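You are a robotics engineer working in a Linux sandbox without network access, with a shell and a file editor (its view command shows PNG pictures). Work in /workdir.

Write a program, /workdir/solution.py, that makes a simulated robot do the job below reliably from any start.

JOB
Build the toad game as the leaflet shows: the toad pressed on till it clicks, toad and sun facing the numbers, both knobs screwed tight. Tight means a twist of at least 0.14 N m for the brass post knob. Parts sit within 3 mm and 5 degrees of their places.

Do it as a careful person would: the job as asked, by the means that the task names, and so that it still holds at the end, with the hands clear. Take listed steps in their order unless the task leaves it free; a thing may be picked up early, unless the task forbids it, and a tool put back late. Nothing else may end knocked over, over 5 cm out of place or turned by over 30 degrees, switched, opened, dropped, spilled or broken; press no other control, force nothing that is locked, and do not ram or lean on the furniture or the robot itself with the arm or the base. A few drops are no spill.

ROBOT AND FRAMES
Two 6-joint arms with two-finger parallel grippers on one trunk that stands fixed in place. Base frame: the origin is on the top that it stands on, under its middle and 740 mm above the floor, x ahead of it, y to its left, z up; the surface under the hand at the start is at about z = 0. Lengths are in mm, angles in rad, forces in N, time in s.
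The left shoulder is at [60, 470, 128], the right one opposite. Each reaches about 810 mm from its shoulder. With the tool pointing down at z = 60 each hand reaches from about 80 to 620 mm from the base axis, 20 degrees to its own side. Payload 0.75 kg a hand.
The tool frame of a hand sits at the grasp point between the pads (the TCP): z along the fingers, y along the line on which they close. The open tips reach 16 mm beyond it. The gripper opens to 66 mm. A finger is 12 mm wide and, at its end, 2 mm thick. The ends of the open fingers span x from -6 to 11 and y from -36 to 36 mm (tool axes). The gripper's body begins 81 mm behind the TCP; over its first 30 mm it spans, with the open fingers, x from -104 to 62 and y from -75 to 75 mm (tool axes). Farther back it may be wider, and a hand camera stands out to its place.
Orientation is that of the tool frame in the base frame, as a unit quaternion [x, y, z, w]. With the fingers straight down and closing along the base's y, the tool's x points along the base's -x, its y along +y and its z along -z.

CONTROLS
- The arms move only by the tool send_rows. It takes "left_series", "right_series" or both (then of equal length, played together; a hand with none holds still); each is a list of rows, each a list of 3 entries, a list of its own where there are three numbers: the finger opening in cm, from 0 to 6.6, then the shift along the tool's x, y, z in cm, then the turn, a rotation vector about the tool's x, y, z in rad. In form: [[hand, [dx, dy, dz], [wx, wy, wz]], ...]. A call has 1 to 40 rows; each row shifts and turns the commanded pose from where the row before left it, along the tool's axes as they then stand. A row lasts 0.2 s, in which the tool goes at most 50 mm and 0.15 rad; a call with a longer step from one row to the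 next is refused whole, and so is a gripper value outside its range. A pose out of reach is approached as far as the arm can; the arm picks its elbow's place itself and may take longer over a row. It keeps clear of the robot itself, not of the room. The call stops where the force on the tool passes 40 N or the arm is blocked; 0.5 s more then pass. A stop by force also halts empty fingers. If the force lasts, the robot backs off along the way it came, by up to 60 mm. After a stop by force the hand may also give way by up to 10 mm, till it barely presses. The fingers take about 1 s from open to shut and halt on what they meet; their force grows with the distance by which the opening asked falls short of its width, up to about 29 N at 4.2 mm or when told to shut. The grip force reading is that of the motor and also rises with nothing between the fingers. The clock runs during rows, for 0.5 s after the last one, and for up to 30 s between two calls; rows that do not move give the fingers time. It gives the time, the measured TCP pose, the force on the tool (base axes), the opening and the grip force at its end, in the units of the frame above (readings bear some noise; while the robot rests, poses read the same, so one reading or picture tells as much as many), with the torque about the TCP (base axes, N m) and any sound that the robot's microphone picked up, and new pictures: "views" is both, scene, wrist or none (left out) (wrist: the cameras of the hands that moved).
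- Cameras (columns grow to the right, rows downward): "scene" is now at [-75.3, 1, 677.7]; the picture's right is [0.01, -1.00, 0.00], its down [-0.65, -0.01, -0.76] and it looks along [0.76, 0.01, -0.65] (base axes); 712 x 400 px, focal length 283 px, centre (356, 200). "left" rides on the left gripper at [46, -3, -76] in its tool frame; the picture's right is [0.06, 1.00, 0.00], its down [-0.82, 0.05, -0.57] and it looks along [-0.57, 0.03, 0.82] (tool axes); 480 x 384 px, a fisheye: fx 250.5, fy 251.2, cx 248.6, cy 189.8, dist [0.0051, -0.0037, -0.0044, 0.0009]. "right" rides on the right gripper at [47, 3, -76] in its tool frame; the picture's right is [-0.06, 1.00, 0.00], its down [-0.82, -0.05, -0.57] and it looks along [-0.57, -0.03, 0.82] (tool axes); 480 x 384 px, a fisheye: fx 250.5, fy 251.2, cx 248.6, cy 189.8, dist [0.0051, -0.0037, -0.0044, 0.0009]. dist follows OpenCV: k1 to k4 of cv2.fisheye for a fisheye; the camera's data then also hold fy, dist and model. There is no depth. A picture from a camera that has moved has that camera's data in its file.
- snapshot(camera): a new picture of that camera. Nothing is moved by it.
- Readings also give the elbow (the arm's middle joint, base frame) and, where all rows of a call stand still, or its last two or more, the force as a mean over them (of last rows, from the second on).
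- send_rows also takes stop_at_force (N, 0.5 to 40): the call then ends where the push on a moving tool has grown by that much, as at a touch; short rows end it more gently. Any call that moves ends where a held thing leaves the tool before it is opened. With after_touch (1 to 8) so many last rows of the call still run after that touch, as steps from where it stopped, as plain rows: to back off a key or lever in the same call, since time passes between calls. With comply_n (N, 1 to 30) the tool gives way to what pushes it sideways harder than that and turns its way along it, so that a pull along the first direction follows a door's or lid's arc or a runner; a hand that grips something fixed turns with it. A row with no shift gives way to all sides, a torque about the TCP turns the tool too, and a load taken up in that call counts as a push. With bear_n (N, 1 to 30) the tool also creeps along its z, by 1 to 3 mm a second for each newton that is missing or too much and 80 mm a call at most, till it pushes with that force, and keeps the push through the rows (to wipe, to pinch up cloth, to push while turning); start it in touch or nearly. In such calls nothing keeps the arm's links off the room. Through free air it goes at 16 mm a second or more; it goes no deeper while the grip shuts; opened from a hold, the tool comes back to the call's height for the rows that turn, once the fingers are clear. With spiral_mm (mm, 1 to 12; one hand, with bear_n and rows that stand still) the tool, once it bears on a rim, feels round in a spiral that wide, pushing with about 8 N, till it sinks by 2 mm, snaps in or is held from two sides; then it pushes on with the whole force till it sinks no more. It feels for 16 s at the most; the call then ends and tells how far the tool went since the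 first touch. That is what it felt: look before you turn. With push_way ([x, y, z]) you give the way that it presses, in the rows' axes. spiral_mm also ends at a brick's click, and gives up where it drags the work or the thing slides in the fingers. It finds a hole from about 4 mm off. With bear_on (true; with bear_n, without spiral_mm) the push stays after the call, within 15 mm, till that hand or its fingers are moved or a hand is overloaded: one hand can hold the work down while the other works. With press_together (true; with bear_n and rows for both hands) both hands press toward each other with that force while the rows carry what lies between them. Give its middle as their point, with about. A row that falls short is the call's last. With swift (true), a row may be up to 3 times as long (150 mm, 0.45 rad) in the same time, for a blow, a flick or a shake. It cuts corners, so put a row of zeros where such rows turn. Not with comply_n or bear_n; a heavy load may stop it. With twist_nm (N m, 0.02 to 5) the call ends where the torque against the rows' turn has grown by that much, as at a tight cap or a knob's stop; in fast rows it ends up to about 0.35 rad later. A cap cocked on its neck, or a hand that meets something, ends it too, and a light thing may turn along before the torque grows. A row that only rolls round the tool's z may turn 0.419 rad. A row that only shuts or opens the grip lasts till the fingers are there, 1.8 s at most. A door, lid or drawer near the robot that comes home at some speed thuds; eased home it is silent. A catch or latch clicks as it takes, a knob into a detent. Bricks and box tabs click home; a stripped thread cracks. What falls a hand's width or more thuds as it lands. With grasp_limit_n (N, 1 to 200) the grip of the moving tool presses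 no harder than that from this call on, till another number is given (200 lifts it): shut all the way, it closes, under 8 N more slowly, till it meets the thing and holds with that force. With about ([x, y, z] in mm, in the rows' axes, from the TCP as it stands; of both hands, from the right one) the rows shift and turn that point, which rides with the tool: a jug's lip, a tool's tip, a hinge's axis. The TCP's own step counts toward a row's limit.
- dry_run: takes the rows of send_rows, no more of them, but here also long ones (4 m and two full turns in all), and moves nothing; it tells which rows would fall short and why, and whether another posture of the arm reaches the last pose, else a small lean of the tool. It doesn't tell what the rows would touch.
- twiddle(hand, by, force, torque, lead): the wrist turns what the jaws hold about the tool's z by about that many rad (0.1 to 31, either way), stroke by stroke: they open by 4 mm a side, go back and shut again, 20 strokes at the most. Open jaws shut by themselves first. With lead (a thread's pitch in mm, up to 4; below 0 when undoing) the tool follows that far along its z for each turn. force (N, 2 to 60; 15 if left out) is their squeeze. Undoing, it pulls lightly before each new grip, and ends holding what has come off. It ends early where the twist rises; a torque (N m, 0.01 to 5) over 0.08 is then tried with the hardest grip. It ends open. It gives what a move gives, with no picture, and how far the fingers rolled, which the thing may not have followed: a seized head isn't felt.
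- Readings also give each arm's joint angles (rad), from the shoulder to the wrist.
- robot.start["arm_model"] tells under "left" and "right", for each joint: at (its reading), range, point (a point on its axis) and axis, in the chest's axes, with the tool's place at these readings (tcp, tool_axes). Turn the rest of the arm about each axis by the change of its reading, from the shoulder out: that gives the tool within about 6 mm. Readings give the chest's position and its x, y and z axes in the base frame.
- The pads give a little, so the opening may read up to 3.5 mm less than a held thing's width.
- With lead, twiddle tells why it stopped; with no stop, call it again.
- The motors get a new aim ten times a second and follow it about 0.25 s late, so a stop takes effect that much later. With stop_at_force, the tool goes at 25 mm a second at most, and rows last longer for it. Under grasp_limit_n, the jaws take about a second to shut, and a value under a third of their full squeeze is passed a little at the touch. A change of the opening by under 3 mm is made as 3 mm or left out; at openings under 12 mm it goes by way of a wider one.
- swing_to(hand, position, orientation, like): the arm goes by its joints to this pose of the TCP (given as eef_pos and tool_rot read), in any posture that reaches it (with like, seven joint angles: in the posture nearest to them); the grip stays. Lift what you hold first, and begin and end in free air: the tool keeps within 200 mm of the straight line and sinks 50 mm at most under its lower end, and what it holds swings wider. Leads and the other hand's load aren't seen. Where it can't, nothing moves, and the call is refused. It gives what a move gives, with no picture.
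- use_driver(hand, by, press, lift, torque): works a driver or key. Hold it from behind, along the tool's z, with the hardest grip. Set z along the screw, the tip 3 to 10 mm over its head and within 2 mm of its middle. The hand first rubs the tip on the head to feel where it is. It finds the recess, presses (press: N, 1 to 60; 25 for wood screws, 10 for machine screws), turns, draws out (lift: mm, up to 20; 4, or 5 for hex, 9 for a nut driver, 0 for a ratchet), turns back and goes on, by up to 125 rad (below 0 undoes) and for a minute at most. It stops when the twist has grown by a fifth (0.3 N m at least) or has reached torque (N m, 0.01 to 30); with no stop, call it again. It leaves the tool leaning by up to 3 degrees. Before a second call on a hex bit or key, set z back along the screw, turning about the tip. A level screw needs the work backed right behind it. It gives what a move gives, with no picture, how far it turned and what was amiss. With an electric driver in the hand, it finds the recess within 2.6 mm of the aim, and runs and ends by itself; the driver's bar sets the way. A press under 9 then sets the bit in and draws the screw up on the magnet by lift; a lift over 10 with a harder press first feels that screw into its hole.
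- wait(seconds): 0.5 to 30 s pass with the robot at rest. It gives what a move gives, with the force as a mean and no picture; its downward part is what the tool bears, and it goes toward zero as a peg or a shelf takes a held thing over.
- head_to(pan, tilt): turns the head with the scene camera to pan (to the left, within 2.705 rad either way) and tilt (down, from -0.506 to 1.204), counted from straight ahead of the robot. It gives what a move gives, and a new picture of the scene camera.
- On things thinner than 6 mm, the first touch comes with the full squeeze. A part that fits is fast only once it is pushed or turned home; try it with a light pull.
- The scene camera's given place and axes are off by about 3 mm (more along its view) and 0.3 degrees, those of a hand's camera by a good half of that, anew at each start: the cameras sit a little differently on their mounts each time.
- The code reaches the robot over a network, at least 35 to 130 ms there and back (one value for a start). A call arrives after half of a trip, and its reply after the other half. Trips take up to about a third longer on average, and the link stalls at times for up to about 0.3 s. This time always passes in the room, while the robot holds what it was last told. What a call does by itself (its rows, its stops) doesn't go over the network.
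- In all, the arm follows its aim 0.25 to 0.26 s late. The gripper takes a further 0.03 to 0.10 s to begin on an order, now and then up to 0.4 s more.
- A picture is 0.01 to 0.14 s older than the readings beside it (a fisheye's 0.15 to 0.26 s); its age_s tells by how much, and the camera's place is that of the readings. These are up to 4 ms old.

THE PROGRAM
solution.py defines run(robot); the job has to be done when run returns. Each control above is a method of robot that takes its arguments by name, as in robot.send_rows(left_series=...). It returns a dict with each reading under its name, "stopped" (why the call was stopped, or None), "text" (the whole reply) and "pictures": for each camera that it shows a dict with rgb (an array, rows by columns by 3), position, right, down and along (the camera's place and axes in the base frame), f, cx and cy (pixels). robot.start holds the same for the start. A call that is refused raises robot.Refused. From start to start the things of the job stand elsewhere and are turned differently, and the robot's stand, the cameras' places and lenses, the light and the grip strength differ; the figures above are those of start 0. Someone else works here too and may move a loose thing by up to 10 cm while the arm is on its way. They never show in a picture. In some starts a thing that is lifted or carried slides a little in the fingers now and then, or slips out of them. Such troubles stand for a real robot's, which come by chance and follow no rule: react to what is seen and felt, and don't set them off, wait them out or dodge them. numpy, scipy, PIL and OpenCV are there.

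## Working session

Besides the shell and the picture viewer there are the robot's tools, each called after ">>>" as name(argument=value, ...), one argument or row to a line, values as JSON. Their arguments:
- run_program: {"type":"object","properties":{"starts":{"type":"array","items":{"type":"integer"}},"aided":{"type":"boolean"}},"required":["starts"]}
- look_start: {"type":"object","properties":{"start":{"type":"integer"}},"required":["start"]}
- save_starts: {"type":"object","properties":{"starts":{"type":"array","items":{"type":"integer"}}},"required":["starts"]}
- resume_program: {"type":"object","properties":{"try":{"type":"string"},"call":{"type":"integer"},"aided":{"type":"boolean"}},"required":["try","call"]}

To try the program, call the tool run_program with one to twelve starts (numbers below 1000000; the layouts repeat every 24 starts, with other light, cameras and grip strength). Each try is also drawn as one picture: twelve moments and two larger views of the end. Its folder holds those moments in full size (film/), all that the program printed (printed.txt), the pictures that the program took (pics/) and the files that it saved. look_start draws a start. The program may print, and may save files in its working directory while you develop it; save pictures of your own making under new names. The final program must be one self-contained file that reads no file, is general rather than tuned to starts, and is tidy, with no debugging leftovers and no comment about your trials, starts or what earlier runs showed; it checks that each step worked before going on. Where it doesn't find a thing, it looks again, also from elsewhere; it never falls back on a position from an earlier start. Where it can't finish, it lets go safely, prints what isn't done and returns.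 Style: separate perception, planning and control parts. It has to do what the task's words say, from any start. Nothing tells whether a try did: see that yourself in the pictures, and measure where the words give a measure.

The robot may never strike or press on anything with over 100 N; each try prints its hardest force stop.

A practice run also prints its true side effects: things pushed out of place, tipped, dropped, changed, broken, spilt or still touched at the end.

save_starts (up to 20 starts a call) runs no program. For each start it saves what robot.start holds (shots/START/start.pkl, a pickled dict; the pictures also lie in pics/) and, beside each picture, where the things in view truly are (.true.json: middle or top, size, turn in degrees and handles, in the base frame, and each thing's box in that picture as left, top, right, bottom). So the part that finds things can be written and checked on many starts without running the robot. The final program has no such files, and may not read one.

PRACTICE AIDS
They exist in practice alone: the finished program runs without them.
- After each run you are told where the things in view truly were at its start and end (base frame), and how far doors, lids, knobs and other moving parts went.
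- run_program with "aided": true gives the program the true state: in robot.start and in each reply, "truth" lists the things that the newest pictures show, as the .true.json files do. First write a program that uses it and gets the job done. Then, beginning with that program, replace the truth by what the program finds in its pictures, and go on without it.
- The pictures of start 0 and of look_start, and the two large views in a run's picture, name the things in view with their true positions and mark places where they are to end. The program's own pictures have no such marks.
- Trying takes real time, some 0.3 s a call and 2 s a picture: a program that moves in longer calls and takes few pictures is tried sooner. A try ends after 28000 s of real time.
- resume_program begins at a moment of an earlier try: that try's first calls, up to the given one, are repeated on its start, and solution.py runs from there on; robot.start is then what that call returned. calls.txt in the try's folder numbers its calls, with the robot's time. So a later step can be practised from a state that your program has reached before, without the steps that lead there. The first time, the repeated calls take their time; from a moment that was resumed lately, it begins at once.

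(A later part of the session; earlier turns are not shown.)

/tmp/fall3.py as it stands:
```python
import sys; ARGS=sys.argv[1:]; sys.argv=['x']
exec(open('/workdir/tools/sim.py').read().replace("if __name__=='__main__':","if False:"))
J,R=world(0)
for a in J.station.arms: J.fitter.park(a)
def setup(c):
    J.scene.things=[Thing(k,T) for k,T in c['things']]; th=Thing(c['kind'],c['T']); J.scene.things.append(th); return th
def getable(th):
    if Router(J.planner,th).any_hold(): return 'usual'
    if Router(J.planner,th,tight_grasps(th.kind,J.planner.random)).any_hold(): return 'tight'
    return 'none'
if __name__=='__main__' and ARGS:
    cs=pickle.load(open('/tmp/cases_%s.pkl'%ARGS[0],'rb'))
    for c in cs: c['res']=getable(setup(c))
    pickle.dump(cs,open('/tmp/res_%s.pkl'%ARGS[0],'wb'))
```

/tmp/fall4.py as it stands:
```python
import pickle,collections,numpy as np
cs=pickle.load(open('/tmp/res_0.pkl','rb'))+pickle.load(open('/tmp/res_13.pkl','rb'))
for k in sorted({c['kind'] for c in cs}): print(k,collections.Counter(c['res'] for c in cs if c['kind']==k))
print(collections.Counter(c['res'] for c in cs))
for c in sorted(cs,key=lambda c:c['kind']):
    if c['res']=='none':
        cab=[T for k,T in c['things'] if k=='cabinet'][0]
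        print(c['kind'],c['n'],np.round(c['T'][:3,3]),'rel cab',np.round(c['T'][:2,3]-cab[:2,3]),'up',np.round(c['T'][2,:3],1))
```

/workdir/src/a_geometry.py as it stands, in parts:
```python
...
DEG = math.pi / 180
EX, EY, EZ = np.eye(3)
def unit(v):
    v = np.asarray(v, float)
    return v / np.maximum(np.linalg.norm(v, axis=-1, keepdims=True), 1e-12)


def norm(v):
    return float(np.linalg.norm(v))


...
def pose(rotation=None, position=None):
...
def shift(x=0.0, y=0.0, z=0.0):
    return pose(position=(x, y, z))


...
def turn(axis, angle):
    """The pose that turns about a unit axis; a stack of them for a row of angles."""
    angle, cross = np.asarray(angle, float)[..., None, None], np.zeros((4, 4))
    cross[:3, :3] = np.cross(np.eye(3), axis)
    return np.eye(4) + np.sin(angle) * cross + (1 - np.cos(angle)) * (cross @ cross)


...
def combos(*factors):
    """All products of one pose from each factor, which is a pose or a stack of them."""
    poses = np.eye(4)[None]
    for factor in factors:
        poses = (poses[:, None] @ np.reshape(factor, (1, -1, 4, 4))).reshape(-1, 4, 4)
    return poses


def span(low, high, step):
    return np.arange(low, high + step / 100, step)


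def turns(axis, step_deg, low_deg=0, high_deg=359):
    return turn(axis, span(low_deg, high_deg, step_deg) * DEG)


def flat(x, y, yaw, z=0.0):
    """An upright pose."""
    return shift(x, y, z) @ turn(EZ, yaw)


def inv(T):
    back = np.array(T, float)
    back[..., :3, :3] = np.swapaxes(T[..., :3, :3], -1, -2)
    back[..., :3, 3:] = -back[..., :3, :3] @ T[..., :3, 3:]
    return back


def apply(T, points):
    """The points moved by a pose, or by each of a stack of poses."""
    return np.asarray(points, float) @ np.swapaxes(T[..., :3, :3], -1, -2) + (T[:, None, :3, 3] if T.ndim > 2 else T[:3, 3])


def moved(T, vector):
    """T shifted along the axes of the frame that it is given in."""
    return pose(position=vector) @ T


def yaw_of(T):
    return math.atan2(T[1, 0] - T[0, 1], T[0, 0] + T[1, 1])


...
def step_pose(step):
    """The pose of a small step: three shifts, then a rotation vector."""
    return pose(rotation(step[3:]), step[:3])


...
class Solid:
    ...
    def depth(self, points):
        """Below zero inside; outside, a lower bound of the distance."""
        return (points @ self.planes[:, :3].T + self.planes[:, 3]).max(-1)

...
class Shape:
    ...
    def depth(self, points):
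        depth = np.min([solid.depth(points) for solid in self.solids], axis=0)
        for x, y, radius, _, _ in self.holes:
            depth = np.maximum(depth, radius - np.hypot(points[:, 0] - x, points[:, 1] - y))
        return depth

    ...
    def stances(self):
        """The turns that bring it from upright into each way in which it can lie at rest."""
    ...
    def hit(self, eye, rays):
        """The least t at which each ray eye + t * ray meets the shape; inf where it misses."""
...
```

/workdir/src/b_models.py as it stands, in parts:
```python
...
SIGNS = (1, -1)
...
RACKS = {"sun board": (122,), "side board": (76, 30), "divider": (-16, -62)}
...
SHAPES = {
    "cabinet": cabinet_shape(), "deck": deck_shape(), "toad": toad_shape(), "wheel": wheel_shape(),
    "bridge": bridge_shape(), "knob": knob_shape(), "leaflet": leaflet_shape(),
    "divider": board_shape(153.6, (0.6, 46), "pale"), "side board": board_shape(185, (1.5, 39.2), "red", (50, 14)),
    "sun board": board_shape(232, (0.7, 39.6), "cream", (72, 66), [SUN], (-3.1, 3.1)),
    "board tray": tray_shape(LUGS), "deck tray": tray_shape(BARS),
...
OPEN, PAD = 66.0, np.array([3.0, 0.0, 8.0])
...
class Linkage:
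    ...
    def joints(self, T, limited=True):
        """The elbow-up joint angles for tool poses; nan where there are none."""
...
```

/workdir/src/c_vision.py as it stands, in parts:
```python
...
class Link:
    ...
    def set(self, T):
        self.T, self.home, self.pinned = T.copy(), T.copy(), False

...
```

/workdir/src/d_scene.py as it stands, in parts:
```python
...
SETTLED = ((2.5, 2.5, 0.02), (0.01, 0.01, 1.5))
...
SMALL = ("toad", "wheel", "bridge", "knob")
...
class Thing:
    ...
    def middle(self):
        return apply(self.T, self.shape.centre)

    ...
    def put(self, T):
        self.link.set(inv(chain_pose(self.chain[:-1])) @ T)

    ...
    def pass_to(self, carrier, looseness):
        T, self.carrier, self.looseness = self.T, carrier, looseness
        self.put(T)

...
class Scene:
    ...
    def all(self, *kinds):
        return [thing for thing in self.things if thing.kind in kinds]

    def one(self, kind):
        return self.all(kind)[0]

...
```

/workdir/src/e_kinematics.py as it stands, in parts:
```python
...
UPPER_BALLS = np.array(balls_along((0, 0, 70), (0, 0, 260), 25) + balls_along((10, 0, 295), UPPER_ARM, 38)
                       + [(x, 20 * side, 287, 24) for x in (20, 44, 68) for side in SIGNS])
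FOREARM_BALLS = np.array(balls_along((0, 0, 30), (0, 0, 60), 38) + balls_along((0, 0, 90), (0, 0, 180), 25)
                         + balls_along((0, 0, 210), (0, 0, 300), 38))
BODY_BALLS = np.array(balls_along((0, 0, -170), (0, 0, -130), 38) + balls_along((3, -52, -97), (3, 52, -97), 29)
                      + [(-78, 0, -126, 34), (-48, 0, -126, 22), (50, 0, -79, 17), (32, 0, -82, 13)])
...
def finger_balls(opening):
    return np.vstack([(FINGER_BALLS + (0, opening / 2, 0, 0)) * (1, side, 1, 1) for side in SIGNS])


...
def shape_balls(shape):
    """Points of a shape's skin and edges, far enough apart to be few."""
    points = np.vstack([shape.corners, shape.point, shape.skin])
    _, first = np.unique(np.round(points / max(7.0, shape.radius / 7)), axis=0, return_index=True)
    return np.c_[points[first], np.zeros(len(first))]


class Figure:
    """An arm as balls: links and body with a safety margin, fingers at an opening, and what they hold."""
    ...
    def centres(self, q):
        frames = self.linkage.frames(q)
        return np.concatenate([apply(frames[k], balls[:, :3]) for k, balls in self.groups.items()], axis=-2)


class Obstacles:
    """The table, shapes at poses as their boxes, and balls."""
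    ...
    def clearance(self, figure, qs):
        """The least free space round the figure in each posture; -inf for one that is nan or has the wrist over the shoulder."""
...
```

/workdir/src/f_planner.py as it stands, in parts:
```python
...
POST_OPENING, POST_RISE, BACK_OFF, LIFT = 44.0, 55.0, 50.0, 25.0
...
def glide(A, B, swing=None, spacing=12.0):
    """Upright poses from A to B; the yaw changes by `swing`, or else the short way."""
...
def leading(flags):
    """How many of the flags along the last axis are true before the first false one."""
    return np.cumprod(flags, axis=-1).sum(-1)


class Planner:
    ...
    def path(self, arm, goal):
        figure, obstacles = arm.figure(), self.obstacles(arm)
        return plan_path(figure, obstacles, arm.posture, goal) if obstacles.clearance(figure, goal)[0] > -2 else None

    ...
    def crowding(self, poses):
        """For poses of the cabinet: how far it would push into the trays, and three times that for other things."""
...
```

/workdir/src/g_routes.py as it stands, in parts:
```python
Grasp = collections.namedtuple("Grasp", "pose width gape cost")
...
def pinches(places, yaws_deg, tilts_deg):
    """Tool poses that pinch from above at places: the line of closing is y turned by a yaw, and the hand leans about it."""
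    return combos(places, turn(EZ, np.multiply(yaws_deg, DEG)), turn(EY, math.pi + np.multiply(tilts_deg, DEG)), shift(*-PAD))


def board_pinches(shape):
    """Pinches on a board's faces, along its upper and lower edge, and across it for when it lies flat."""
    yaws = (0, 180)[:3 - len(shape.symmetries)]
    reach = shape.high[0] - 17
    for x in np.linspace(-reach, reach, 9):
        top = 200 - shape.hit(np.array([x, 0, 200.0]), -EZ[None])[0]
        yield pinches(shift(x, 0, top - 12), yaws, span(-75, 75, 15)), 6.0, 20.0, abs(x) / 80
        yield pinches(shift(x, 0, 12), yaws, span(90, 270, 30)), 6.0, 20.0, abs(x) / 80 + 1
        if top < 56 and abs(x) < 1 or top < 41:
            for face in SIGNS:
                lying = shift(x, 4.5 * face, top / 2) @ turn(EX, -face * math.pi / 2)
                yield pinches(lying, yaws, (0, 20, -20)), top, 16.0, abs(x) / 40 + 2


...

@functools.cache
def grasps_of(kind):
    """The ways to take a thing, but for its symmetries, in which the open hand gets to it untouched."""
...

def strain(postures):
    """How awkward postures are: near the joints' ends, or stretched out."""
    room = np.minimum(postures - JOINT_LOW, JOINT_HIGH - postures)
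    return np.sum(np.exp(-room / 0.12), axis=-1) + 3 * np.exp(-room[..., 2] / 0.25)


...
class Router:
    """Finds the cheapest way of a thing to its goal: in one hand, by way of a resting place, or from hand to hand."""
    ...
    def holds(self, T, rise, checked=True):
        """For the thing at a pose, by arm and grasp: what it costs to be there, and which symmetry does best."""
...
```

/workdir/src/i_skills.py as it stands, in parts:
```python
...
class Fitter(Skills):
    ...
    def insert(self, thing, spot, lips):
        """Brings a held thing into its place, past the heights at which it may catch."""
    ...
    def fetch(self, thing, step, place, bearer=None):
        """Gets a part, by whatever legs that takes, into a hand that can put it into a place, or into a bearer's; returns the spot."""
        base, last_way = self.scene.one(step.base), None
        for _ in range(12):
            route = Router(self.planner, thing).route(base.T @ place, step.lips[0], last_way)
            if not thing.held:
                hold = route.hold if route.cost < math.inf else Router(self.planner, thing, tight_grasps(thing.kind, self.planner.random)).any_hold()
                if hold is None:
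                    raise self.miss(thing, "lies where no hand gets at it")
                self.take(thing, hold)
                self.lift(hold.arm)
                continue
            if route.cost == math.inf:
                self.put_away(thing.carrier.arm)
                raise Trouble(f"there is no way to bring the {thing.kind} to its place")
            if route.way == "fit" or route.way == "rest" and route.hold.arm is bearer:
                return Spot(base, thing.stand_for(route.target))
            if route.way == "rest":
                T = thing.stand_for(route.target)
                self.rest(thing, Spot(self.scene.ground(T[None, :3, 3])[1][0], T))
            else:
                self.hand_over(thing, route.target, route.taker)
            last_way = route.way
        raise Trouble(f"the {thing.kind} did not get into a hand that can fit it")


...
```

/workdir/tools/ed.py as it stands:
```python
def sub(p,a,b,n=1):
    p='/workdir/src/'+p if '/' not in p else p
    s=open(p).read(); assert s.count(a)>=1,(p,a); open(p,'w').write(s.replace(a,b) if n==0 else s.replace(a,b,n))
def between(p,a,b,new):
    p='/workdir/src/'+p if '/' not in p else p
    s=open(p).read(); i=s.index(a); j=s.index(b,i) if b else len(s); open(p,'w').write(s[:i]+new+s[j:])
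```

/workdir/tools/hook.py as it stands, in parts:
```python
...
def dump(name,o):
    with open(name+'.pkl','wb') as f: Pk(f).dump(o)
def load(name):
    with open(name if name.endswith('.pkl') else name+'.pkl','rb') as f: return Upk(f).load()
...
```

```bash
cd /workdir; cat > /tmp/e1.py <<'E'
import sys; sys.path.insert(0,'/workdir/tools')
from ed import *
between('g_routes.py','@functools.cache\ndef grasps_of','def strain','''def rare_pinches(kind):
    """Families of pinches that are only of use on a thing that has fallen."""
    shape = SHAPES[kind]
    if kind == "bridge":
        for angle, face in itertools.product(span(30, 150, 12) * DEG, SIGNS):
            band = shift(27.6 * math.cos(angle), 3.2 * face, 12.1 + 22.9 * math.sin(angle)) @ turn(EY, math.pi / 2 - angle)
            yield pinches(band @ turn(EX, -face * math.pi / 2), 0, span(-48, 48, 12)), 3.8, 14.0, 4
    elif kind == "toad":
        yield pinches(shift(z=9), span(0, 345, 15), span(30, 330, 20)), 45.2, 20.0, 4
        for place, width in (((0, 3, 29), 34.8), ((0, -15, 47), 31.2)):
            yield pinches(shift(*place), (90, 270), span(0, 345, 15)), width, 18.0, 8
    elif kind in RACKS:
        for x, face in itertools.product(np.linspace(-1, 1, 11) * (shape.high[0] - 9), SIGNS):
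            top = board_top(shape, x)
            if top < 50:
                lying = shift(x, 4.5 * face, top / 2) @ turn(EX, -face * math.pi / 2)
                yield pinches(lying, (0, 180), span(-45, 45, 15)), top, 16.0, abs(x) / 20 + 3


@functools.cache
def grasps_of(kind, families=part_pinches):
    """The ways to take a thing, but for its symmetries, in which the open hand gets to it untouched."""
    grasps, shape = [], SHAPES[kind]
    for poses, width, spare, cost in families(kind):
        gape = min(width + spare, OPEN)
        balls = np.vstack([BODY_BALLS, finger_balls(width + (8 if kind == "toad" else 3))])
        for T in poses:
            if min(np.min(shape.depth(apply(T @ shift(z=-back), balls[:, :3])) - balls[:, 3]) for back in (0, 10, 20)) > -0.5:
                grasps.append(Grasp(T, width, gape, cost))
    return grasps


def tight_grasps(thing, random):
    """Many grasps from above for a thing in a tight spot: a little off the usual and the rare ones, and with the fingers less open.

    A leaning board may also be taken aslant to its faces, for the fingers set it straight as they shut.
    """
    kind, ups, grasps = thing.kind, (thing.T @ thing.shape.symmetries)[:, 2, :3], []
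    seeds = [grasp for grasp in grasps_of(kind) + grasps_of(kind, rare_pinches) if np.min(ups @ grasp.pose[:3, 2]) < 0]
    for k in random.integers(len(seeds), size=18000 // len(ups)) if seeds else ():
        T, width, gape, cost = seeds[k]
        slant = 0.56 if kind in RACKS and width < 10 else 0.14
        step = random.uniform((-2, 0, -3.5, -slant, -0.26, -0.14), (2, 0, 0, slant, 0.26, 0.14))
        gape = min(width + 10, gape) if abs(step[3]) < 0.15 else gape + 2
        grasps.append(Grasp(T @ shift(*PAD) @ step_pose(step) @ shift(*-PAD), width, gape, cost + 12 * norm(step[[3, 5]])))
    return grasps


''')
sub('g_routes.py','''def board_pinches(shape):''','''def board_top(shape, x):
    return 200 - shape.hit(np.array([x, 0, 200.0]), -EZ[None])[0]


def board_pinches(shape):''')
sub('g_routes.py','''        top = 200 - shape.hit(np.array([x, 0, 200.0]), -EZ[None])[0]
        yield''','''        top = board_top(shape, x)
        yield''')
sub('i_skills.py','tight_grasps(thing.kind, self','tight_grasps(thing, self')
E
python3 /tmp/e1.py; sed -i 's/tight_grasps(th.kind,/tight_grasps(th,/' /tmp/fall3.py
cat > /tmp/fall5.py <<'E'
import sys; A=sys.argv[1:]; sys.argv=['x']
exec(open('/tmp/fall3.py').read())
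if A[0]=='0':
  for k in SMALL+tuple(RACKS): t0=time.time(); builtins.print(k,len(grasps_of(k)),len(grasps_of(k,rare_pinches)),'%.1f'%(time.time()-t0))
cs=pickle.load(open('/tmp/res_%s.pkl'%A[0],'rb'))
for c in cs:
    if c['res']!='usual': c['old']=c['res']; c['res']=getable(setup(c))
pickle.dump(cs,open('/tmp/res2_%s.pkl'%A[0],'wb'))
E
(python3 /tmp/fall5.py 0 & python3 /tmp/fall5.py 13; wait); sed -i 's/res_/res2_/g' /tmp/fall4.py; python3 /tmp/fall4.py
```

```text
toad 342 433 0.5
wheel 103 0 0.0
bridge 293 118 0.4
knob 59 0 0.0
sun board 246 108 0.1
side board 118 168 0.1
divider 130 308 0.1
bridge Counter({'usual': 80, 'tight': 24, 'none': 10})
deck Counter({'usual': 12, 'tight': 8, 'none': 3})
divider Counter({'tight': 80, 'none': 39})
knob Counter({'usual': 152, 'tight': 16, 'none': 13})
side board Counter({'tight': 96, 'none': 21, 'usual': 18})
sun board Counter({'tight': 16, 'usual': 14, 'none': 9})
toad Counter({'tight': 31, 'usual': 13, 'none': 1})
wheel Counter({'usual': 72, 'tight': 1})
Counter({'usual': 361, 'tight': 272, 'none': 96})
bridge 0 [586.  33.   8.] rel cab [156.  22.] up [-0.  -1.  -0.1]
bridge 6 [584.  69.   8.] rel cab [154.   9.] up [-0.  -1.  -0.1]
bridge 6 [614. 114.   8.] rel cab [184.  54.] up [-0.  -1.  -0.1]
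bridge 13 [576.  15.   8.] rel cab [146.  60.] up [-0.  -1.  -0.1]
bridge 15 [562. 129.   8.] rel cab [132.  75.] up [-0.  -1.  -0.1]
bridge 15 [598. 117.   8.] rel cab [168.  63.] up [-0.  -1.  -0.1]
bridge 15 [587.  -5.   8.] rel cab [157. -60.] up [-0.  -1.  -0.1]
bridge 23 [621.  77.   8.] rel cab [191. 119.] up [-0.  -1.  -0.1]
bridge 23 [234.   6.   8.] rel cab [-196.   48.] up [-0.  -1.  -0.1]
bridge 23 [247.  29.   8.] rel cab [-183.   70.] up [-0.  -1.  -0.1]
deck 2 [ 662. -241.    5.] rel cab [ 192. -198.] up [0. 0. 1.]
deck 2 [727. -91.   0.] rel cab [257. -48.] up [0. 0. 1.]
deck 6 [ 522. -241.    5.] rel cab [  92. -301.] up [0. 0. 1.]
divider 0 [450. 147.   3.] rel cab [ 20. 136.] up [0. 1. 0.]
divider 0 [263.  -6.   3.] rel cab [-167.  -17.] up [0. 1. 0.]
divider 0 [700. -62.   3.] rel cab [270. -73.] up [0. 1. 0.]
divider 0 [606. -12.   3.] rel cab [176. -23.] up [ 0. -1.  0.]
divider 2 [508. 278.   8.] rel cab [ 38. 321.] up [ 0. -1.  0.]
divider 2 [286. -33.   3.] rel cab [-184.   10.] up [ 0. -1.  0.]
divider 2 [ 339. -182.    3.] rel cab [-131. -139.] up [0. 1. 0.]
divider 2 [ 577. -181.    3.] rel cab [ 107. -138.] up [0. 1. 0.]
divider 2 [325. -38.   3.] rel cab [-145.    5.] up [0. 1. 0.]
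divider 4 [554. 193.   3.] rel cab [114. 138.] up [0. 1. 0.]
divider 4 [302. 152.   3.] rel cab [-138.   97.] up [0. 1. 0.]
divider 4 [ 602. -113.    3.] rel cab [ 162. -168.] up [ 0. -1.  0.]
divider 4 [547. 246.   3.] rel cab [107. 191.] up [0. 1. 0.]
divider 6 [571. 214.   3.] rel cab [141. 154.] up [0. 1. 0.]
divider 6 [284. -34.   3.] rel cab [-146.  -94.] up [0. 1. 0.]
divider 6 [600.  31.   3.] rel cab [170. -29.] up [0. 1. 0.]
divider 6 [407.  75.  13.] rel cab [-23.  15.] up [0. 1. 0.]
divider 8 [498. 107.   3.] rel cab [ 68. 152.] up [0. 1. 0.]
divider 8 [494. 110.   3.] rel cab [ 64. 155.] up [0. 1. 0.]
divider 8 [236. -53.   3.] rel cab [-194.   -8.] up [0. 1. 0.]
divider 8 [297.  96.   3.] rel cab [-133.  141.] up [0. 1. 0.]
divider 8 [ 332. -183.    3.] rel cab [ -98. -138.] up [0. 1. 0.]
divider 10 [585. 122.   3.] rel cab [155.  72.] up [0. 1. 0.]
divider 13 [412. 100.   3.] rel cab [-18. 145.] up [0. 1. 0.]
divider 13 [636.  71.   3.] rel cab [206. 115.] up [0. 1. 0.]
divider 13 [ 235. -118.    3.] rel cab [-194.  -73.] up [0. 1. 0.]
divider 13 [ 633. -326.    8.] rel cab [ 203. -282.] up [0. 1. 0.]
divider 13 [ 554. -327.    8.] rel cab [ 124. -283.] up [ 0. -1.  0.]
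divider 13 [ 596. -177.    3.] rel cab [ 166. -133.] up [0. 1. 0.]
divider 13 [ 338. -208.    3.] rel cab [ -92. -163.] up [0. 1. 0.]
divider 13 [ 358. -305.    3.] rel cab [ -71. -261.] up [ 0. -1.  0.]
divider 17 [200. -77.   3.] rel cab [-230.  -27.] up [0. 1. 0.]
divider 17 [ 459. -242.    8.] rel cab [  29. -192.] up [0. 1. 0.]
divider 19 [581. 155.   8.] rel cab [151. 197.] up [0. 1. 0.]
divider 19 [399. 137.   3.] rel cab [-31. 179.] up [0. 1. 0.]
divider 19 [ 242. -123.    3.] rel cab [-189.  -81.] up [0. 1. 0.]
divider 23 [600.  48.   3.] rel cab [170.  90.] up [0. 1. 0.]
divider 23 [438. 160.   3.] rel cab [  8. 201.] up [0. 1. 0.]
divider 23 [634. 115.   3.] rel cab [204. 157.] up [ 0. -1.  0.]
knob 0 [586. -73.  17.] rel cab [156. -84.] up [-0.9  0.1 -0.4]
knob 2 [337.  73.  13.] rel cab [-133.  116.] up [-1.   0.1  0. ]
knob 2 [ 295. -174.   19.] rel cab [-175. -131.] up [-0. -0. -1.]
knob 10 [417. 205.  17.] rel cab [-13. 156.] up [-0.9  0.1 -0.4]
knob 10 [286. 117.  17.] rel cab [-144.   67.] up [-0.9  0.1 -0.4]
knob 13 [563. -97.   0.] rel cab [133. -52.] up [0. 0. 1.]
knob 15 [296. -50.   0.] rel cab [-134. -105.] up [0. 0. 1.]
knob 17 [ 281. -187.   17.] rel cab [-149. -137.] up [-0.9  0.1 -0.4]
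knob 19 [ 596. -145.    0.] rel cab [ 166. -103.] up [0. 0. 1.]
knob 19 [ 598. -105.   17.] rel cab [168. -63.] up [-0.9  0.1 -0.4]
knob 19 [285.  43.  17.] rel cab [-145.   85.] up [-0.9  0.1 -0.4]
knob 21 [292. -75.   0.] rel cab [-138.  -88.] up [0. 0. 1.]
knob 23 [296. 140.  13.] rel cab [-134.  181.] up [-1.   0.1  0. ]
side board 4 [417. 249.   3.] rel cab [-23. 194.] up [0. 1. 0.]
side board 6 [447. 203.   8.] rel cab [ 17. 143.] up [ 0. -1.  0.]
side board 6 [479.  30.  69.] rel cab [ 49. -30.] up [0. 1. 0.]
side board 8 [383. -13.  69.] rel cab [-47.  32.] up [0. 1. 0.]
side board 10 [544. 174.   3.] rel cab [114. 124.] up [ 0. -1.  0.]
side board 10 [ 340. -118.    3.] rel cab [ -90. -167.] up [ 0. -1.  0.]
side board 13 [ 581. -221.    3.] rel cab [ 151. -176.] up [0. 1. 0.]
side board 15 [565.  42.   3.] rel cab [135. -12.] up [0. 1. 0.]
side board 17 [516.  80.   3.] rel cab [ 86. 130.] up [ 0. -1.  0.]
side board 17 [ 261. -102.    3.] rel cab [-169.  -52.] up [0. 1. 0.]
side board 19 [546. -89.   3.] rel cab [116. -47.] up [0. 1. 0.]
side board 19 [ 536. -183.    3.] rel cab [ 106. -141.] up [0. 1. 0.]
side board 21 [151.  52.   3.] rel cab [-279.   39.] up [ 0. -1.  0.]
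side board 21 [436. -29.  69.] rel cab [  6. -42.] up [0. 1. 0.]
side board 21 [216.  26.   3.] rel cab [-214.   13.] up [ 0. -1.  0.]
side board 21 [430. -54.  69.] rel cab [ -0. -67.] up [0. 1. 0.]
side board 21 [ 321. -125.    3.] rel cab [-109. -138.] up [0. 1. 0.]
side board 21 [294. -42.   3.] rel cab [-136.  -55.] up [0. 1. 0.]
side board 21 [ 323. -231.    3.] rel cab [-107. -244.] up [0. 1. 0.]
side board 23 [535. 111.   3.] rel cab [105. 153.] up [0. 1. 0.]
side board 23 [467.  93.   3.] rel cab [ 37. 134.] up [0. 1. 0.]
sun board 0 [311. 281.   8.] rel cab [-119.  270.] up [0. 1. 0.]
sun board 6 [209.   8.   3.] rel cab [-221.  -53.] up [ 0. -1.  0.]
sun board 10 [186.   6.   3.] rel cab [-244.  -44.] up [ 0. -1.  0.]
sun board 17 [ 246. -138.    3.] rel cab [-184.  -88.] up [0. 1. 0.]
sun board 19 [ 184. -127.    3.] rel cab [-246.  -85.] up [0. 1. 0.]
sun board 19 [170. -95.   3.] rel cab [-260.  -53.] up [0. 1. 0.]
sun board 21 [208.  16.   3.] rel cab [-222.    3.] up [0. 1. 0.]
sun board 21 [310.  12.   3.] rel cab [-120.   -0.] up [ 0. -1.  0.]
sun board 23 [185. -74.   3.] rel cab [-245.  -33.] up [ 0. -1.  0.]
toad 0 [592.  -5.  24.] rel cab [162. -16.] up [ 1.   0.3 -0.1]
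```

```bash
cd /workdir; cat >> src/g_routes.py <<'E'


class Sweeper:
    """Finds how the fingertips best push a thing that no hand gets round to where one does."""
    GAPE, TIP, OVER_GROUND, STROKES = 12.0, np.array([3.3, 0.0, 16.0]), 2.0, (20.0, 45.0, 80.0, 120.0)

    def __init__(self, planner, thing):
        self.router, self.thing = Router(planner, thing, tight_grasps(thing, planner.random)), thing
        self.obstacles, self.itself = self.router.obstacles, Obstacles([(thing.shape, thing.T)])
        self.body = apply(thing.T, shape_balls(thing.shape)[:, :3])
        self.stances = combos(turns(EZ, 20), turns(EY, 12, 132, 168), turns(EZ, 30), shift(*-self.TIP))
        tips = finger_balls(self.GAPE)
        self.stances[:, 2, 3] += self.OVER_GROUND - np.min(apply(self.stances, tips[:, :3])[..., 2] - tips[:, 3], axis=1)

    def strokes(self, way):
        """How far the thing can slide along a way without meeting anything."""
        body = self.body + 2.5 * EZ
        gaps = self.obstacles.gaps(body + span(0, self.STROKES[-1], 4)[:, None, None] * way, 0.0).min(1)
        return [stroke for stroke in self.STROKES if stroke <= 4 * (leading(gaps > min(gaps[0], 1.5) - 0.3) - 1)]

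    def marks(self, way):
        """The points of the ground, on the line through the thing's middle, from which the fingertips would soon meet it."""
        line = self.thing.middle - np.outer(span(-20, self.thing.shape.radius + 20, 2), way)
        line[:, 2] = self.body[:, 2].min()
        clear = self.itself.gaps(line[:, None] + np.outer((2, 8), EZ), 0.0, table=-np.inf).min(1) > 12
        return line[1:][clear[1:] & ~clear[:-1]]

    def pushes(self, way):
        """For each stroke along a way that a hand can make: its cost, the arm, and the tool's poses at its two ends."""
        strokes, marks = self.strokes(way), self.marks(way)
        if not strokes or not len(marks):
            return
        starts = combos([pose(position=mark) for mark in marks], self.stances)
        for arm in self.router.arms:
            figure, first = Figure(arm.linkage, self.GAPE), arm.linkage.joints(starts)
            above, room = arm.linkage.joints(starts @ shift(z=-BACK_OFF)), np.full(len(starts), np.inf)
            for obstacles, postures in ((self.obstacles, first), (self.obstacles, above), (self.itself, first)):
                free = (room > 1) & (np.abs(postures - first).max(1) < 0.8)
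                room[~free], room[free] = -np.inf, np.minimum(room[free], obstacles.clearance(figure, postures[free]))
            for stroke in span(10, strokes[-1], 5):
                ends = moved(starts, (stroke + 5) * way)
                last = arm.linkage.joints(ends)
                free = (room > 1) & (np.abs(last - first).max(1) < 0.8)
                room[~free], room[free] = -np.inf, np.minimum(room[free], self.obstacles.clearance(figure, last[free]))
                if stroke in strokes and room.max() > 1:
                    costs = np.where(room > 1, np.maximum(strain(first), strain(last)) - 2 * room, np.inf)
                    yield costs.min(), arm, starts[np.argmin(costs)], ends[np.argmin(costs)]

    def promise(self, offset):
        """How good a place the thing has after a shift: by the holds that there are, and by the room and the reach."""
        costs, _ = self.router.holds(moved(self.thing.T, offset), LIFT)
        room = self.obstacles.gaps(self.body + offset + 10 * EZ, 0.0).min()
        reach = min(norm(self.thing.middle + offset - arm.linkage.shoulder) for arm in self.router.arms)
        return 3 * math.log(1 + np.isfinite(costs).sum()) + room / 5 - max(reach - 520, 0) / 25

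    def best(self):
        """The arm and the tool's two poses for the most promising push; None if there is none."""
        options = [(self.promise(end[:3, 3] - start[:3, 3]) - cost / 2, arm, start, end)
                   for way in turns(EZ, 22.5)[:, :3, 0] for cost, arm, start, end in self.pushes(way)]
        return max(options, key=lambda option: option[0])[1:] if options else None
E
cat > /tmp/fall6.py <<'E'
import sys; A=sys.argv[1:]; sys.argv=['x']
exec(open('/tmp/fall3.py').read())
cs=[c for c in pickle.load(open('/tmp/res2_%s.pkl'%A[0],'rb')) if c['res']=='none']
for c in cs[::int(A[1])]:
    th=setup(c); out=[]; t0=time.time(); m0=np.round(th.middle)
    for k in range(3):
        b=Sweeper(J.planner,th).best()
        if b is None: out.append('NO PUSH'); break
        d=b[2][:3,3]-b[1][:3,3]; d=d-5*unit(d); th.put(moved(th.T,d)); g=getable(th); out.append('%s%s %s'%(b[0].side[0],np.round(d[:2]),g))
        if g!='none': break
    builtins.print(c['kind'],c['n'],m0,'yaw %.0f'%(math.atan2(th.T[1,0],th.T[0,0])/DEG),out,'%.0f s'%(time.time()-t0),flush=True)
E
(timeout 500 python3 /tmp/fall6.py 0 2 & timeout 500 python3 /tmp/fall6.py 13 3; wait)
```

```text
divider 13 [411.  77.   3.] yaw -5 ['NO PUSH'] 3 s
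divider 13 [ 648. -309.    8.] yaw 138 ['r[ 8. 18.] tight'] 9 s
divider 0 [450. 170.   3.] yaw 180 ['l[20.  0.] none', 'l[20.  0.] none', 'NO PUSH'] 22 s
divider 0 [688. -82.   3.] yaw -32 ['r[20.  0.] none', 'r[14. 14.] none', 'NO PUSH'] 3 s
knob 0 [586. -64.  13.] yaw -109 ['NO PUSH'] 1 s
bridge 0 [586.  15.   7.] yaw 179 ['NO PUSH'] 2 s
divider 2 [531. 281.   8.] yaw -85 ['NO PUSH'] 1 s
divider 2 [ 349. -161.    3.] yaw 156 ['r[14. 14.] none', 'NO PUSH'] 14 s
divider 13 [ 335. -185.    3.] yaw -172 ['r[-14.  14.] none', 'r[-18.   8.] none', 'NO PUSH'] 31 s
divider 2 [346. -48.   3.] yaw 65 ['NO PUSH'] 3 s
bridge 13 [569.  32.   7.] yaw 24 ['NO PUSH'] 2 s
deck 2 [727. -91.  17.] yaw 111 ['NO PUSH'] 1 s
knob 2 [ 295. -174.    9.] yaw -149 ['NO PUSH'] 3 s
bridge 15 [581. 124.   7.] yaw 66 ['l[  0. -20.] none', 'l[  0. -20.] none', 'l[ -8. -18.] none'] 17 s
knob 15 [296. -50.   9.] yaw 46 ['NO PUSH'] 3 s
divider 4 [325. 148.   3.] yaw 80 ['l[ -8. -18.] none', 'NO PUSH'] 17 s
divider 4 [559. 226.   3.] yaw 32 ['NO PUSH'] 3 s
sun board 17 [274. -93.   3.] yaw 148 ['r[-8. 18.] none', 'NO PUSH'] 14 s
knob 17 [ 276. -193.   13.] yaw 35 ['r[ 0. 20.] none', 'NO PUSH'] 4 s
divider 19 [ 262. -133.    3.] yaw 63 ['NO PUSH'] 3 s
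sun board 19 [ 234. -109.    3.] yaw 110 ['NO PUSH'] 1 s
side board 19 [ 518. -162.    3.] yaw -138 ['r[-18.  -8.] none', 'NO PUSH'] 8 s
divider 6 [568. 191.   3.] yaw -6 ['l[-42.  17.] none', 'l[-18.   8.] none', 'l[-18.   8.] none'] 55 s
divider 6 [577.  33.   3.] yaw -95 ['NO PUSH'] 1 s
sun board 21 [257.  16.   3.] yaw 87 ['l[ -8. -18.] none', 'l[ -8. -18.] none', 'r[-8. 18.] none'] 31 s
side board 21 [202.   3.   3.] yaw 148 ['NO PUSH'] 3 s
deck 6 [ 522. -241.   22.] yaw 31 ['r[20.  0.] none', 'NO PUSH'] 6 s
side board 21 [320. -33.   3.] yaw 109 ['NO PUSH'] 3 s
bridge 6 [603. 100.   7.] yaw 141 ['l[  8. -18.] tight'] 4 s
divider 23 [579.  38.   3.] yaw -64 ['l[ -8. -18.] none', 'l[  0. -20.] none', 'NO PUSH'] 10 s
bridge 23 [637.  70.   7.] yaw -113 ['l[-45.   0.] tight'] 11 s
sun board 23 [237. -82.   3.] yaw -99 ['NO PUSH'] 1 s
knob 23 [286. 138.  13.] yaw -81 ['NO PUSH'] 3 s
side board 6 [449. 230.   8.] yaw -3 ['l[20.  0.] none', 'l[-20.   0.] none', 'l[20.  0.] none'] 32 s
divider 8 [488.  85.   3.] yaw -25 ['NO PUSH'] 1 s
divider 8 [253. -37.   3.] yaw 133 ['r[-8. 18.] none', 'NO PUSH'] 6 s
divider 8 [ 342. -162.    3.] yaw 154 ['r[-18.   8.] none', 'NO PUSH'] 8 s
divider 10 [566. 136.   3.] yaw -126 ['NO PUSH'] 1 s
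sun board 10 [216.  49.   3.] yaw -35 ['NO PUSH'] 1 s
side board 10 [ 314. -127.    3.] yaw 109 ['r[-85. -85.] tight'] 8 s
```

```bash
cd /workdir; cat > /tmp/fall7.py <<'E'
import sys; A=sys.argv[1:]; sys.argv=['x']
exec(open('/tmp/fall3.py').read())
cs=[c for f in (0,13) for c in pickle.load(open('/tmp/res2_%d.pkl'%f,'rb')) if c['res']=='none' and c['kind'] in SMALL]
nU,nF,nB=len(UPPER_BALLS),len(FOREARM_BALLS),len(BODY_BALLS)
def part(i): return 'upper' if i<nU else 'fore' if i<nU+nF else 'body%d'%(i-nU-nF) if i<nU+nF+nB else 'finger'
for c in cs:
    th=setup(c); r=Router(J.planner,th,tight_grasps(th,J.planner.random)); tools=combos(th.T,r.symmetries,r.poses); gapes=np.tile([g.gape for g in r.grasps],len(r.symmetries)); out=[]
    for arm in J.station.arms:
        ok=tools[:,2,2]<-0.4; q=arm.linkage.joints(np.array([tools,tools@shift(z=-BACK_OFF),moved(tools,LIFT*EZ)])); ok&=np.isfinite(q).all(axis=(0,2))
        best=(-99,)
        for g in set(gapes[ok]):
            f=Figure(arm.linkage,g); m=np.flatnonzero(ok&(gapes==g)); C=f.centres(q[0,m]); gp=r.obstacles.gaps(C,f.radii); k=gp.min(1).argmax(); i=gp[k].argmin()
            who=min([(Obstacles([(t.shape,t.T)]).gaps(C[k,i][None],f.radii[i],table=-999)[0],t.kind) for t in J.scene.things if t is not th]+[(C[k,i,2]-f.radii[i],'table')])[1]
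            best=max(best,(round(float(gp[k].min()),1),part(i),who,'lean%.0f'%(math.acos(-tools[m[k],2,2])/DEG)))
        out.append((arm.side[0],int(ok.sum()),*best))
    cab=J.scene.one('cabinet').T
    builtins.print(c['kind'],np.round(th.middle),np.round(th.middle[:2]-cab[:2,3]),out,flush=True)
E
timeout 550 python3 /tmp/fall7.py
```

```text
knob [586. -64.  13.] [156. -75.] [('l', 122, -27.3, 'body4', 'cabinet', 'lean60'), ('r', 591, -4.8, 'finger', 'cabinet', 'lean54')]
toad [589. -33.  20.] [159. -44.] [('l', 512, -16.4, 'body6', 'deck', 'lean39'), ('r', 1197, -10.1, 'finger', 'cabinet', 'lean41')]
bridge [586.  15.   7.] [156.   4.] [('l', 790, -13.7, 'body1', 'cabinet', 'lean36'), ('r', 357, -13.1, 'finger', 'cabinet', 'lean45')]
knob [346.  70.  13.] [-124.  113.] [('l', 1082, 1.2, 'finger', 'cabinet', 'lean44'), ('r', 827, -22.0, 'upper', 'leaflet', 'lean16')]
knob [ 295. -174.    9.] [-175. -131.] [('l', 810, -21.8, 'body6', 'leaflet', 'lean34'), ('r', 5891, -3.7, 'finger', 'leaflet', 'lean15')]
bridge [567.  75.   7.] [137.  15.] [('l', 1498, -5.6, 'finger', 'table', 'lean53'), ('r', 313, -27.9, 'body3', 'deck', 'lean45')]
bridge [603. 100.   7.] [173.  40.] [('l', 1392, 0.0, 'finger', 'table', 'lean22'), ('r', 0, -99)]
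knob [421. 198.  13.] [ -9. 148.] [('l', 1660, 1.5, 'finger', 'board tray', 'lean27'), ('r', 52, -29.6, 'body4', 'deck', 'lean59')]
knob [294. 115.  13.] [-136.   66.] [('l', 2196, -7.3, 'body5', 'cabinet', 'lean17'), ('r', 815, -17.4, 'body2', 'sun board', 'lean17')]
knob [563. -97.   9.] [133. -52.] [('l', 66, -21.9, 'body3', 'cabinet', 'lean55'), ('r', 3819, -8.6, 'finger', 'cabinet', 'lean16')]
bridge [569.  32.   7.] [139.  76.] [('l', 924, -8.2, 'finger', 'table', 'lean49'), ('r', 706, -20.9, 'body5', 'cabinet', 'lean51')]
bridge [577. 139.   7.] [147.  85.] [('l', 1914, -1.5, 'body2', 'cabinet', 'lean48'), ('r', 0, -99)]
bridge [581. 124.   7.] [151.  70.] [('l', 2014, -0.5, 'finger', 'table', 'lean48'), ('r', 0, -99)]
bridge [574.   8.   7.] [144. -47.] [('l', 557, -7.3, 'finger', 'table', 'lean52'), ('r', 820, -5.6, 'finger', 'table', 'lean53')]
knob [296. -50.   9.] [-134. -105.] [('l', 7110, -6.3, 'body3', 'cabinet', 'lean4'), ('r', 11467, -6.3, 'body3', 'cabinet', 'lean4')]
knob [ 276. -193.   13.] [-154. -143.] [('l', 265, -18.3, 'body9', 'cabinet', 'lean60'), ('r', 2070, -0.2, 'finger', 'table', 'lean34')]
knob [ 596. -145.    9.] [ 166. -103.] [('l', 0, -99), ('r', 3844, 0.3, 'body7', 'cabinet', 'lean15')]
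knob [ 593. -112.   13.] [163. -70.] [('l', 0, -99), ('r', 1273, -0.4, 'finger', 'table', 'lean37')]
knob [291.  49.  13.] [-139.   91.] [('l', 1748, -2.0, 'finger', 'table', 'lean52'), ('r', 842, -12.6, 'body2', 'leaflet', 'lean50')]
knob [292. -75.   9.] [-138.  -88.] [('l', 5751, -5.4, 'body6', 'sun board', 'lean4'), ('r', 12178, 1.1, 'body3', 'cabinet', 'lean2')]
bridge [637.  70.   7.] [207. 111.] [('l', 930, 1.1, 'body6', 'cabinet', 'lean31'), ('r', 19, -25.9, 'body2', 'cabinet', 'lean54')]
bridge [223.  21.   7.] [-207.   62.] [('l', 5298, -9.3, 'finger', 'leaflet', 'lean33'), ('r', 3968, -10.2, 'body6', 'leaflet', 'lean35')]
bridge [265.  34.   7.] [-165.   75.] [('l', 4567, -4.7, 'finger', 'leaflet', 'lean23'), ('r', 3259, -4.7, 'finger', 'leaflet', 'lean23')]
knob [286. 138.  13.] [-143.  180.] [('l', 3087, -2.1, 'finger', 'leaflet', 'lean25'), ('r', 1366, -11.9, 'body10', 'leaflet', 'lean43')]
```

```bash
cd /workdir; cat > /tmp/fall8.py <<'E'
import sys; A=sys.argv[1:]; sys.argv=['x']
exec(open('/tmp/fall3.py').read())
cs=[c for c in pickle.load(open('/tmp/res2_%s.pkl'%A[0],'rb')) if c['res']=='none']
for c in cs:
    th=setup(c); cab=J.scene.one('cabinet'); t0=time.time(); T0=cab.T
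    for t in J.scene.things:
        if t is not cab and np.all(np.abs(apply(inv(cab.T),t.middle)[:2])<(135,111)): t.pass_to(cab,SETTLED)
    gr=tight_grasps(th,J.planner.random)
    T,cab_=cab.T,cab
    without=[t for t in J.scene.things if cab.link in t.chain]
    r=Router(J.planner,th,gr); r.obstacles=J.planner.obstacles(without=without+[th]); n0=np.isfinite(r.holds(th.T,LIFT)[0]).sum()
    res=[]
    if n0 and th not in without:
        goals=[flat(T0[0,3]+dx,T0[1,3]+dy,yaw_of(T0)+a*DEG) for dx in (-30,-15,0,40,80,130) for dy in (-50,-25,0,25,50) for a in (0,)]
        goals=[g for g in goals if J.planner.crowding(glide(T0,g)).max()<=max(12,J.planner.crowding(T0[None])[0])]
        for g in goals:
            cab.put(g); r.obstacles=J.planner.obstacles(without=[th]); res.append((int(np.isfinite(r.holds(th.T,LIFT)[0]).sum()),tuple(np.round(g[:2,3]-T0[:2,3]).tolist())))
    builtins.print(c['kind'],c['n'],np.round(th.middle),np.round(th.middle[:2]-T0[:2,3]),'nocab',n0,len(res),max(res,default=''),'%.0f s'%(time.time()-t0),flush=True)
E
(timeout 560 python3 /tmp/fall8.py 0 >/tmp/o1 & timeout 560 python3 /tmp/fall8.py 13 > /tmp/o2; wait); sort /tmp/o1 /tmp/o2
```

```text
bridge 0 [586.  15.   7.] [156.   4.] nocab 120 9 (1, (-30.0, 25.0)) 5 s
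bridge 13 [569.  32.   7.] [139.  76.] nocab 253 5 (1, (0.0, -25.0)) 4 s
bridge 15 [574.   8.   7.] [144. -47.] nocab 155 6 (0, (0.0, 25.0)) 4 s
bridge 15 [577. 139.   7.] [147.  85.] nocab 648 6 (38, (-15.0, 25.0)) 6 s
bridge 15 [581. 124.   7.] [151.  70.] nocab 813 6 (23, (-15.0, 25.0)) 5 s
bridge 6 [567.  75.   7.] [137.  15.] nocab 537 6 (0, (0.0, 25.0)) 5 s
bridge 6 [603. 100.   7.] [173.  40.] nocab 239 6 (26, (-15.0, 25.0)) 5 s
deck 2 [ 662. -241.   22.] [ 192. -198.] nocab 0 0  2 s
deck 2 [727. -91.  17.] [257. -48.] nocab 0 0  1 s
deck 6 [ 522. -241.   22.] [  92. -301.] nocab 0 0  3 s
divider 0 [240.  -0.   3.] [-190.  -11.] nocab 0 0  2 s
divider 0 [450. 170.   3.] [ 20. 159.] nocab 0 0  2 s
divider 0 [618. -32.   3.] [188. -43.] nocab 11 9 (0, (0.0, 0.0)) 4 s
divider 0 [688. -82.   3.] [258. -93.] nocab 0 0  0 s
divider 10 [566. 136.   3.] [136.  86.] nocab 1 5 (0, (0.0, 0.0)) 2 s
divider 13 [ 251. -100.    3.] [-179.  -55.] nocab 0 0  3 s
divider 13 [ 335. -185.    3.] [ -95. -140.] nocab 205 13 (185, (130.0, 50.0)) 42 s
divider 13 [ 382. -308.    3.] [ -48. -264.] nocab 0 0  3 s
divider 13 [ 575. -318.    8.] [ 145. -274.] nocab 0 0  3 s
divider 13 [ 585. -197.    3.] [ 155. -153.] nocab 71 8 (21, (-15.0, 50.0)) 13 s
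divider 13 [ 648. -309.    8.] [ 218. -264.] nocab 0 0  1 s
divider 13 [411.  77.   3.] [-19. 122.] nocab 300 0  2 s
divider 13 [612.  72.   3.] [182. 116.] nocab 0 0  0 s
divider 17 [ 460. -219.    8.] [  30. -169.] nocab 0 0  2 s
divider 17 [185. -60.   3.] [-245.  -10.] nocab 0 0  3 s
divider 19 [ 262. -133.    3.] [-168.  -91.] nocab 0 0  2 s
divider 19 [403. 114.   3.] [-27. 156.] nocab 80 16 (80, (130.0, -25.0)) 56 s
divider 19 [599. 141.   8.] [169. 183.] nocab 0 0  0 s
divider 2 [ 349. -161.    3.] [-121. -118.] nocab 107 17 (107, (130.0, 50.0)) 58 s
divider 2 [ 575. -204.    3.] [ 105. -161.] nocab 0 0  1 s
divider 2 [307. -24.   3.] [-163.   19.] nocab 0 0  2 s
divider 2 [346. -48.   3.] [-124.   -5.] nocab 0 0  3 s
divider 2 [531. 281.   8.] [ 62. 324.] nocab 0 0  4 s
divider 4 [325. 148.   3.] [-115.   93.] nocab 0 0  3 s
divider 4 [539. 176.   3.] [ 99. 121.] nocab 104 0  2 s
divider 4 [559. 226.   3.] [119. 171.] nocab 27 13 (7, (130.0, -50.0)) 33 s
divider 4 [595. -91.   3.] [ 155. -146.] nocab 1 2 (0, (40.0, 25.0)) 3 s
divider 6 [307. -38.   3.] [-123.  -98.] nocab 26 16 (26, (130.0, 50.0)) 64 s
divider 6 [383.  77.  13.] [-47.  17.] nocab 6196 0  5 s
divider 6 [568. 191.   3.] [138. 131.] nocab 42 14 (38, (-30.0, -50.0)) 39 s
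divider 6 [577.  33.   3.] [147. -27.] nocab 1 6 (0, (0.0, 25.0)) 2 s
divider 8 [ 342. -162.    3.] [ -88. -117.] nocab 268 0  2 s
divider 8 [253. -37.   3.] [-177.    8.] nocab 56 17 (56, (130.0, 50.0)) 76 s
divider 8 [317.  85.   3.] [-113.  130.] nocab 284 19 (284, (130.0, 50.0)) 86 s
divider 8 [488.  85.   3.] [ 58. 130.] nocab 67 0  2 s
divider 8 [490.  87.   3.] [ 60. 132.] nocab 88 0  1 s
knob 0 [586. -64.  13.] [156. -75.] nocab 22 9 (5, (-30.0, 25.0)) 1 s
knob 10 [294. 115.  13.] [-136.   66.] nocab 1 7 (0, (130.0, 0.0)) 8 s
knob 10 [421. 198.  13.] [ -9. 148.] nocab 68 4 (29, (130.0, -25.0)) 7 s
knob 13 [563. -97.   9.] [133. -52.] nocab 363 4 (6, (-15.0, 25.0)) 13 s
knob 15 [296. -50.   9.] [-134. -105.] nocab 32 12 (30, (130.0, 25.0)) 89 s
knob 17 [ 276. -193.   13.] [-154. -143.] nocab 4 16 (3, (130.0, 25.0)) 17 s
knob 19 [ 593. -112.   13.] [163. -70.] nocab 85 6 (17, (-15.0, 25.0)) 4 s
knob 19 [ 596. -145.    9.] [ 166. -103.] nocab 327 6 (81, (-15.0, 25.0)) 16 s
knob 19 [291.  49.  13.] [-139.   91.] nocab 67 12 (67, (130.0, 25.0)) 17 s
knob 2 [ 295. -174.    9.] [-175. -131.] nocab 0 0  1 s
knob 2 [346.  70.  13.] [-124.  113.] nocab 82 17 (82, (130.0, 50.0)) 6 s
side board 10 [ 314. -127.    3.] [-116. -176.] nocab 0 0  2 s
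side board 10 [571. 175.   3.] [141. 126.] nocab 29 1 (0, (0.0, 0.0)) 5 s
side board 13 [ 559. -204.    3.] [ 129. -160.] nocab 30 3 (2, (-15.0, 25.0)) 8 s
side board 15 [538.  36.   3.] [108. -18.] nocab 68 0  1 s
side board 17 [ 288. -108.    3.] [-142.  -58.] nocab 0 0  1 s
side board 17 [527. 105.   3.] [ 97. 155.] nocab 8 11 (0, (40.0, -25.0)) 22 s
side board 19 [ 518. -162.    3.] [  88. -120.] nocab 39 0  1 s
side board 19 [518. -88.   3.] [ 88. -46.] nocab 112 0  1 s
side board 21 [ 309. -207.    3.] [-121. -220.] nocab 0 0  1 s
side board 21 [ 345. -112.    3.] [ -86. -125.] nocab 157 0  1 s
side board 21 [124.  57.   3.] [-306.   44.] nocab 1 19 (1, (130.0, 0.0)) 30 s
side board 21 [202.   3.   3.] [-228.  -10.] nocab 0 0  1 s
side board 21 [320. -33.   3.] [-110.  -46.] nocab 229 0  1 s
side board 21 [416. -10.  69.] [-15. -23.] nocab 2225 0  0 s
side board 21 [429. -26.  69.] [ -2. -39.] nocab 3288 0  1 s
side board 4 [422. 222.   3.] [-18. 167.] nocab 79 8 (79, (130.0, -25.0)) 36 s
side board 6 [449. 230.   8.] [ 19. 170.] nocab 1170 10 (399, (130.0, -25.0)) 37 s
side board 6 [467.  54.  69.] [37. -6.] nocab 2745 0  1 s
side board 8 [356.  -8.  69.] [-74.  37.] nocab 6734 0  2 s
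sun board 0 [324. 230.   8.] [-106.  219.] nocab 0 0  2 s
sun board 10 [216.  49.   3.] [-214.   -0.] nocab 0 0  2 s
sun board 17 [274. -93.   3.] [-156.  -43.] nocab 209 15 (209, (130.0, 50.0)) 52 s
sun board 19 [ 234. -109.    3.] [-196.  -67.] nocab 0 0  3 s
sun board 19 [223. -92.   3.] [-207.  -50.] nocab 0 0  3 s
sun board 21 [232.  63.   3.] [-198.   50.] nocab 199 17 (195, (130.0, 0.0)) 77 s
sun board 21 [257.  16.   3.] [-173.    3.] nocab 1 11 (1, (130.0, 0.0)) 44 s
sun board 6 [254.  35.   3.] [-176.  -25.] nocab 0 0  2 s
toad 0 [589. -33.  20.] [159. -44.] nocab 538 9 (3, (-30.0, -25.0)) 10 s
```

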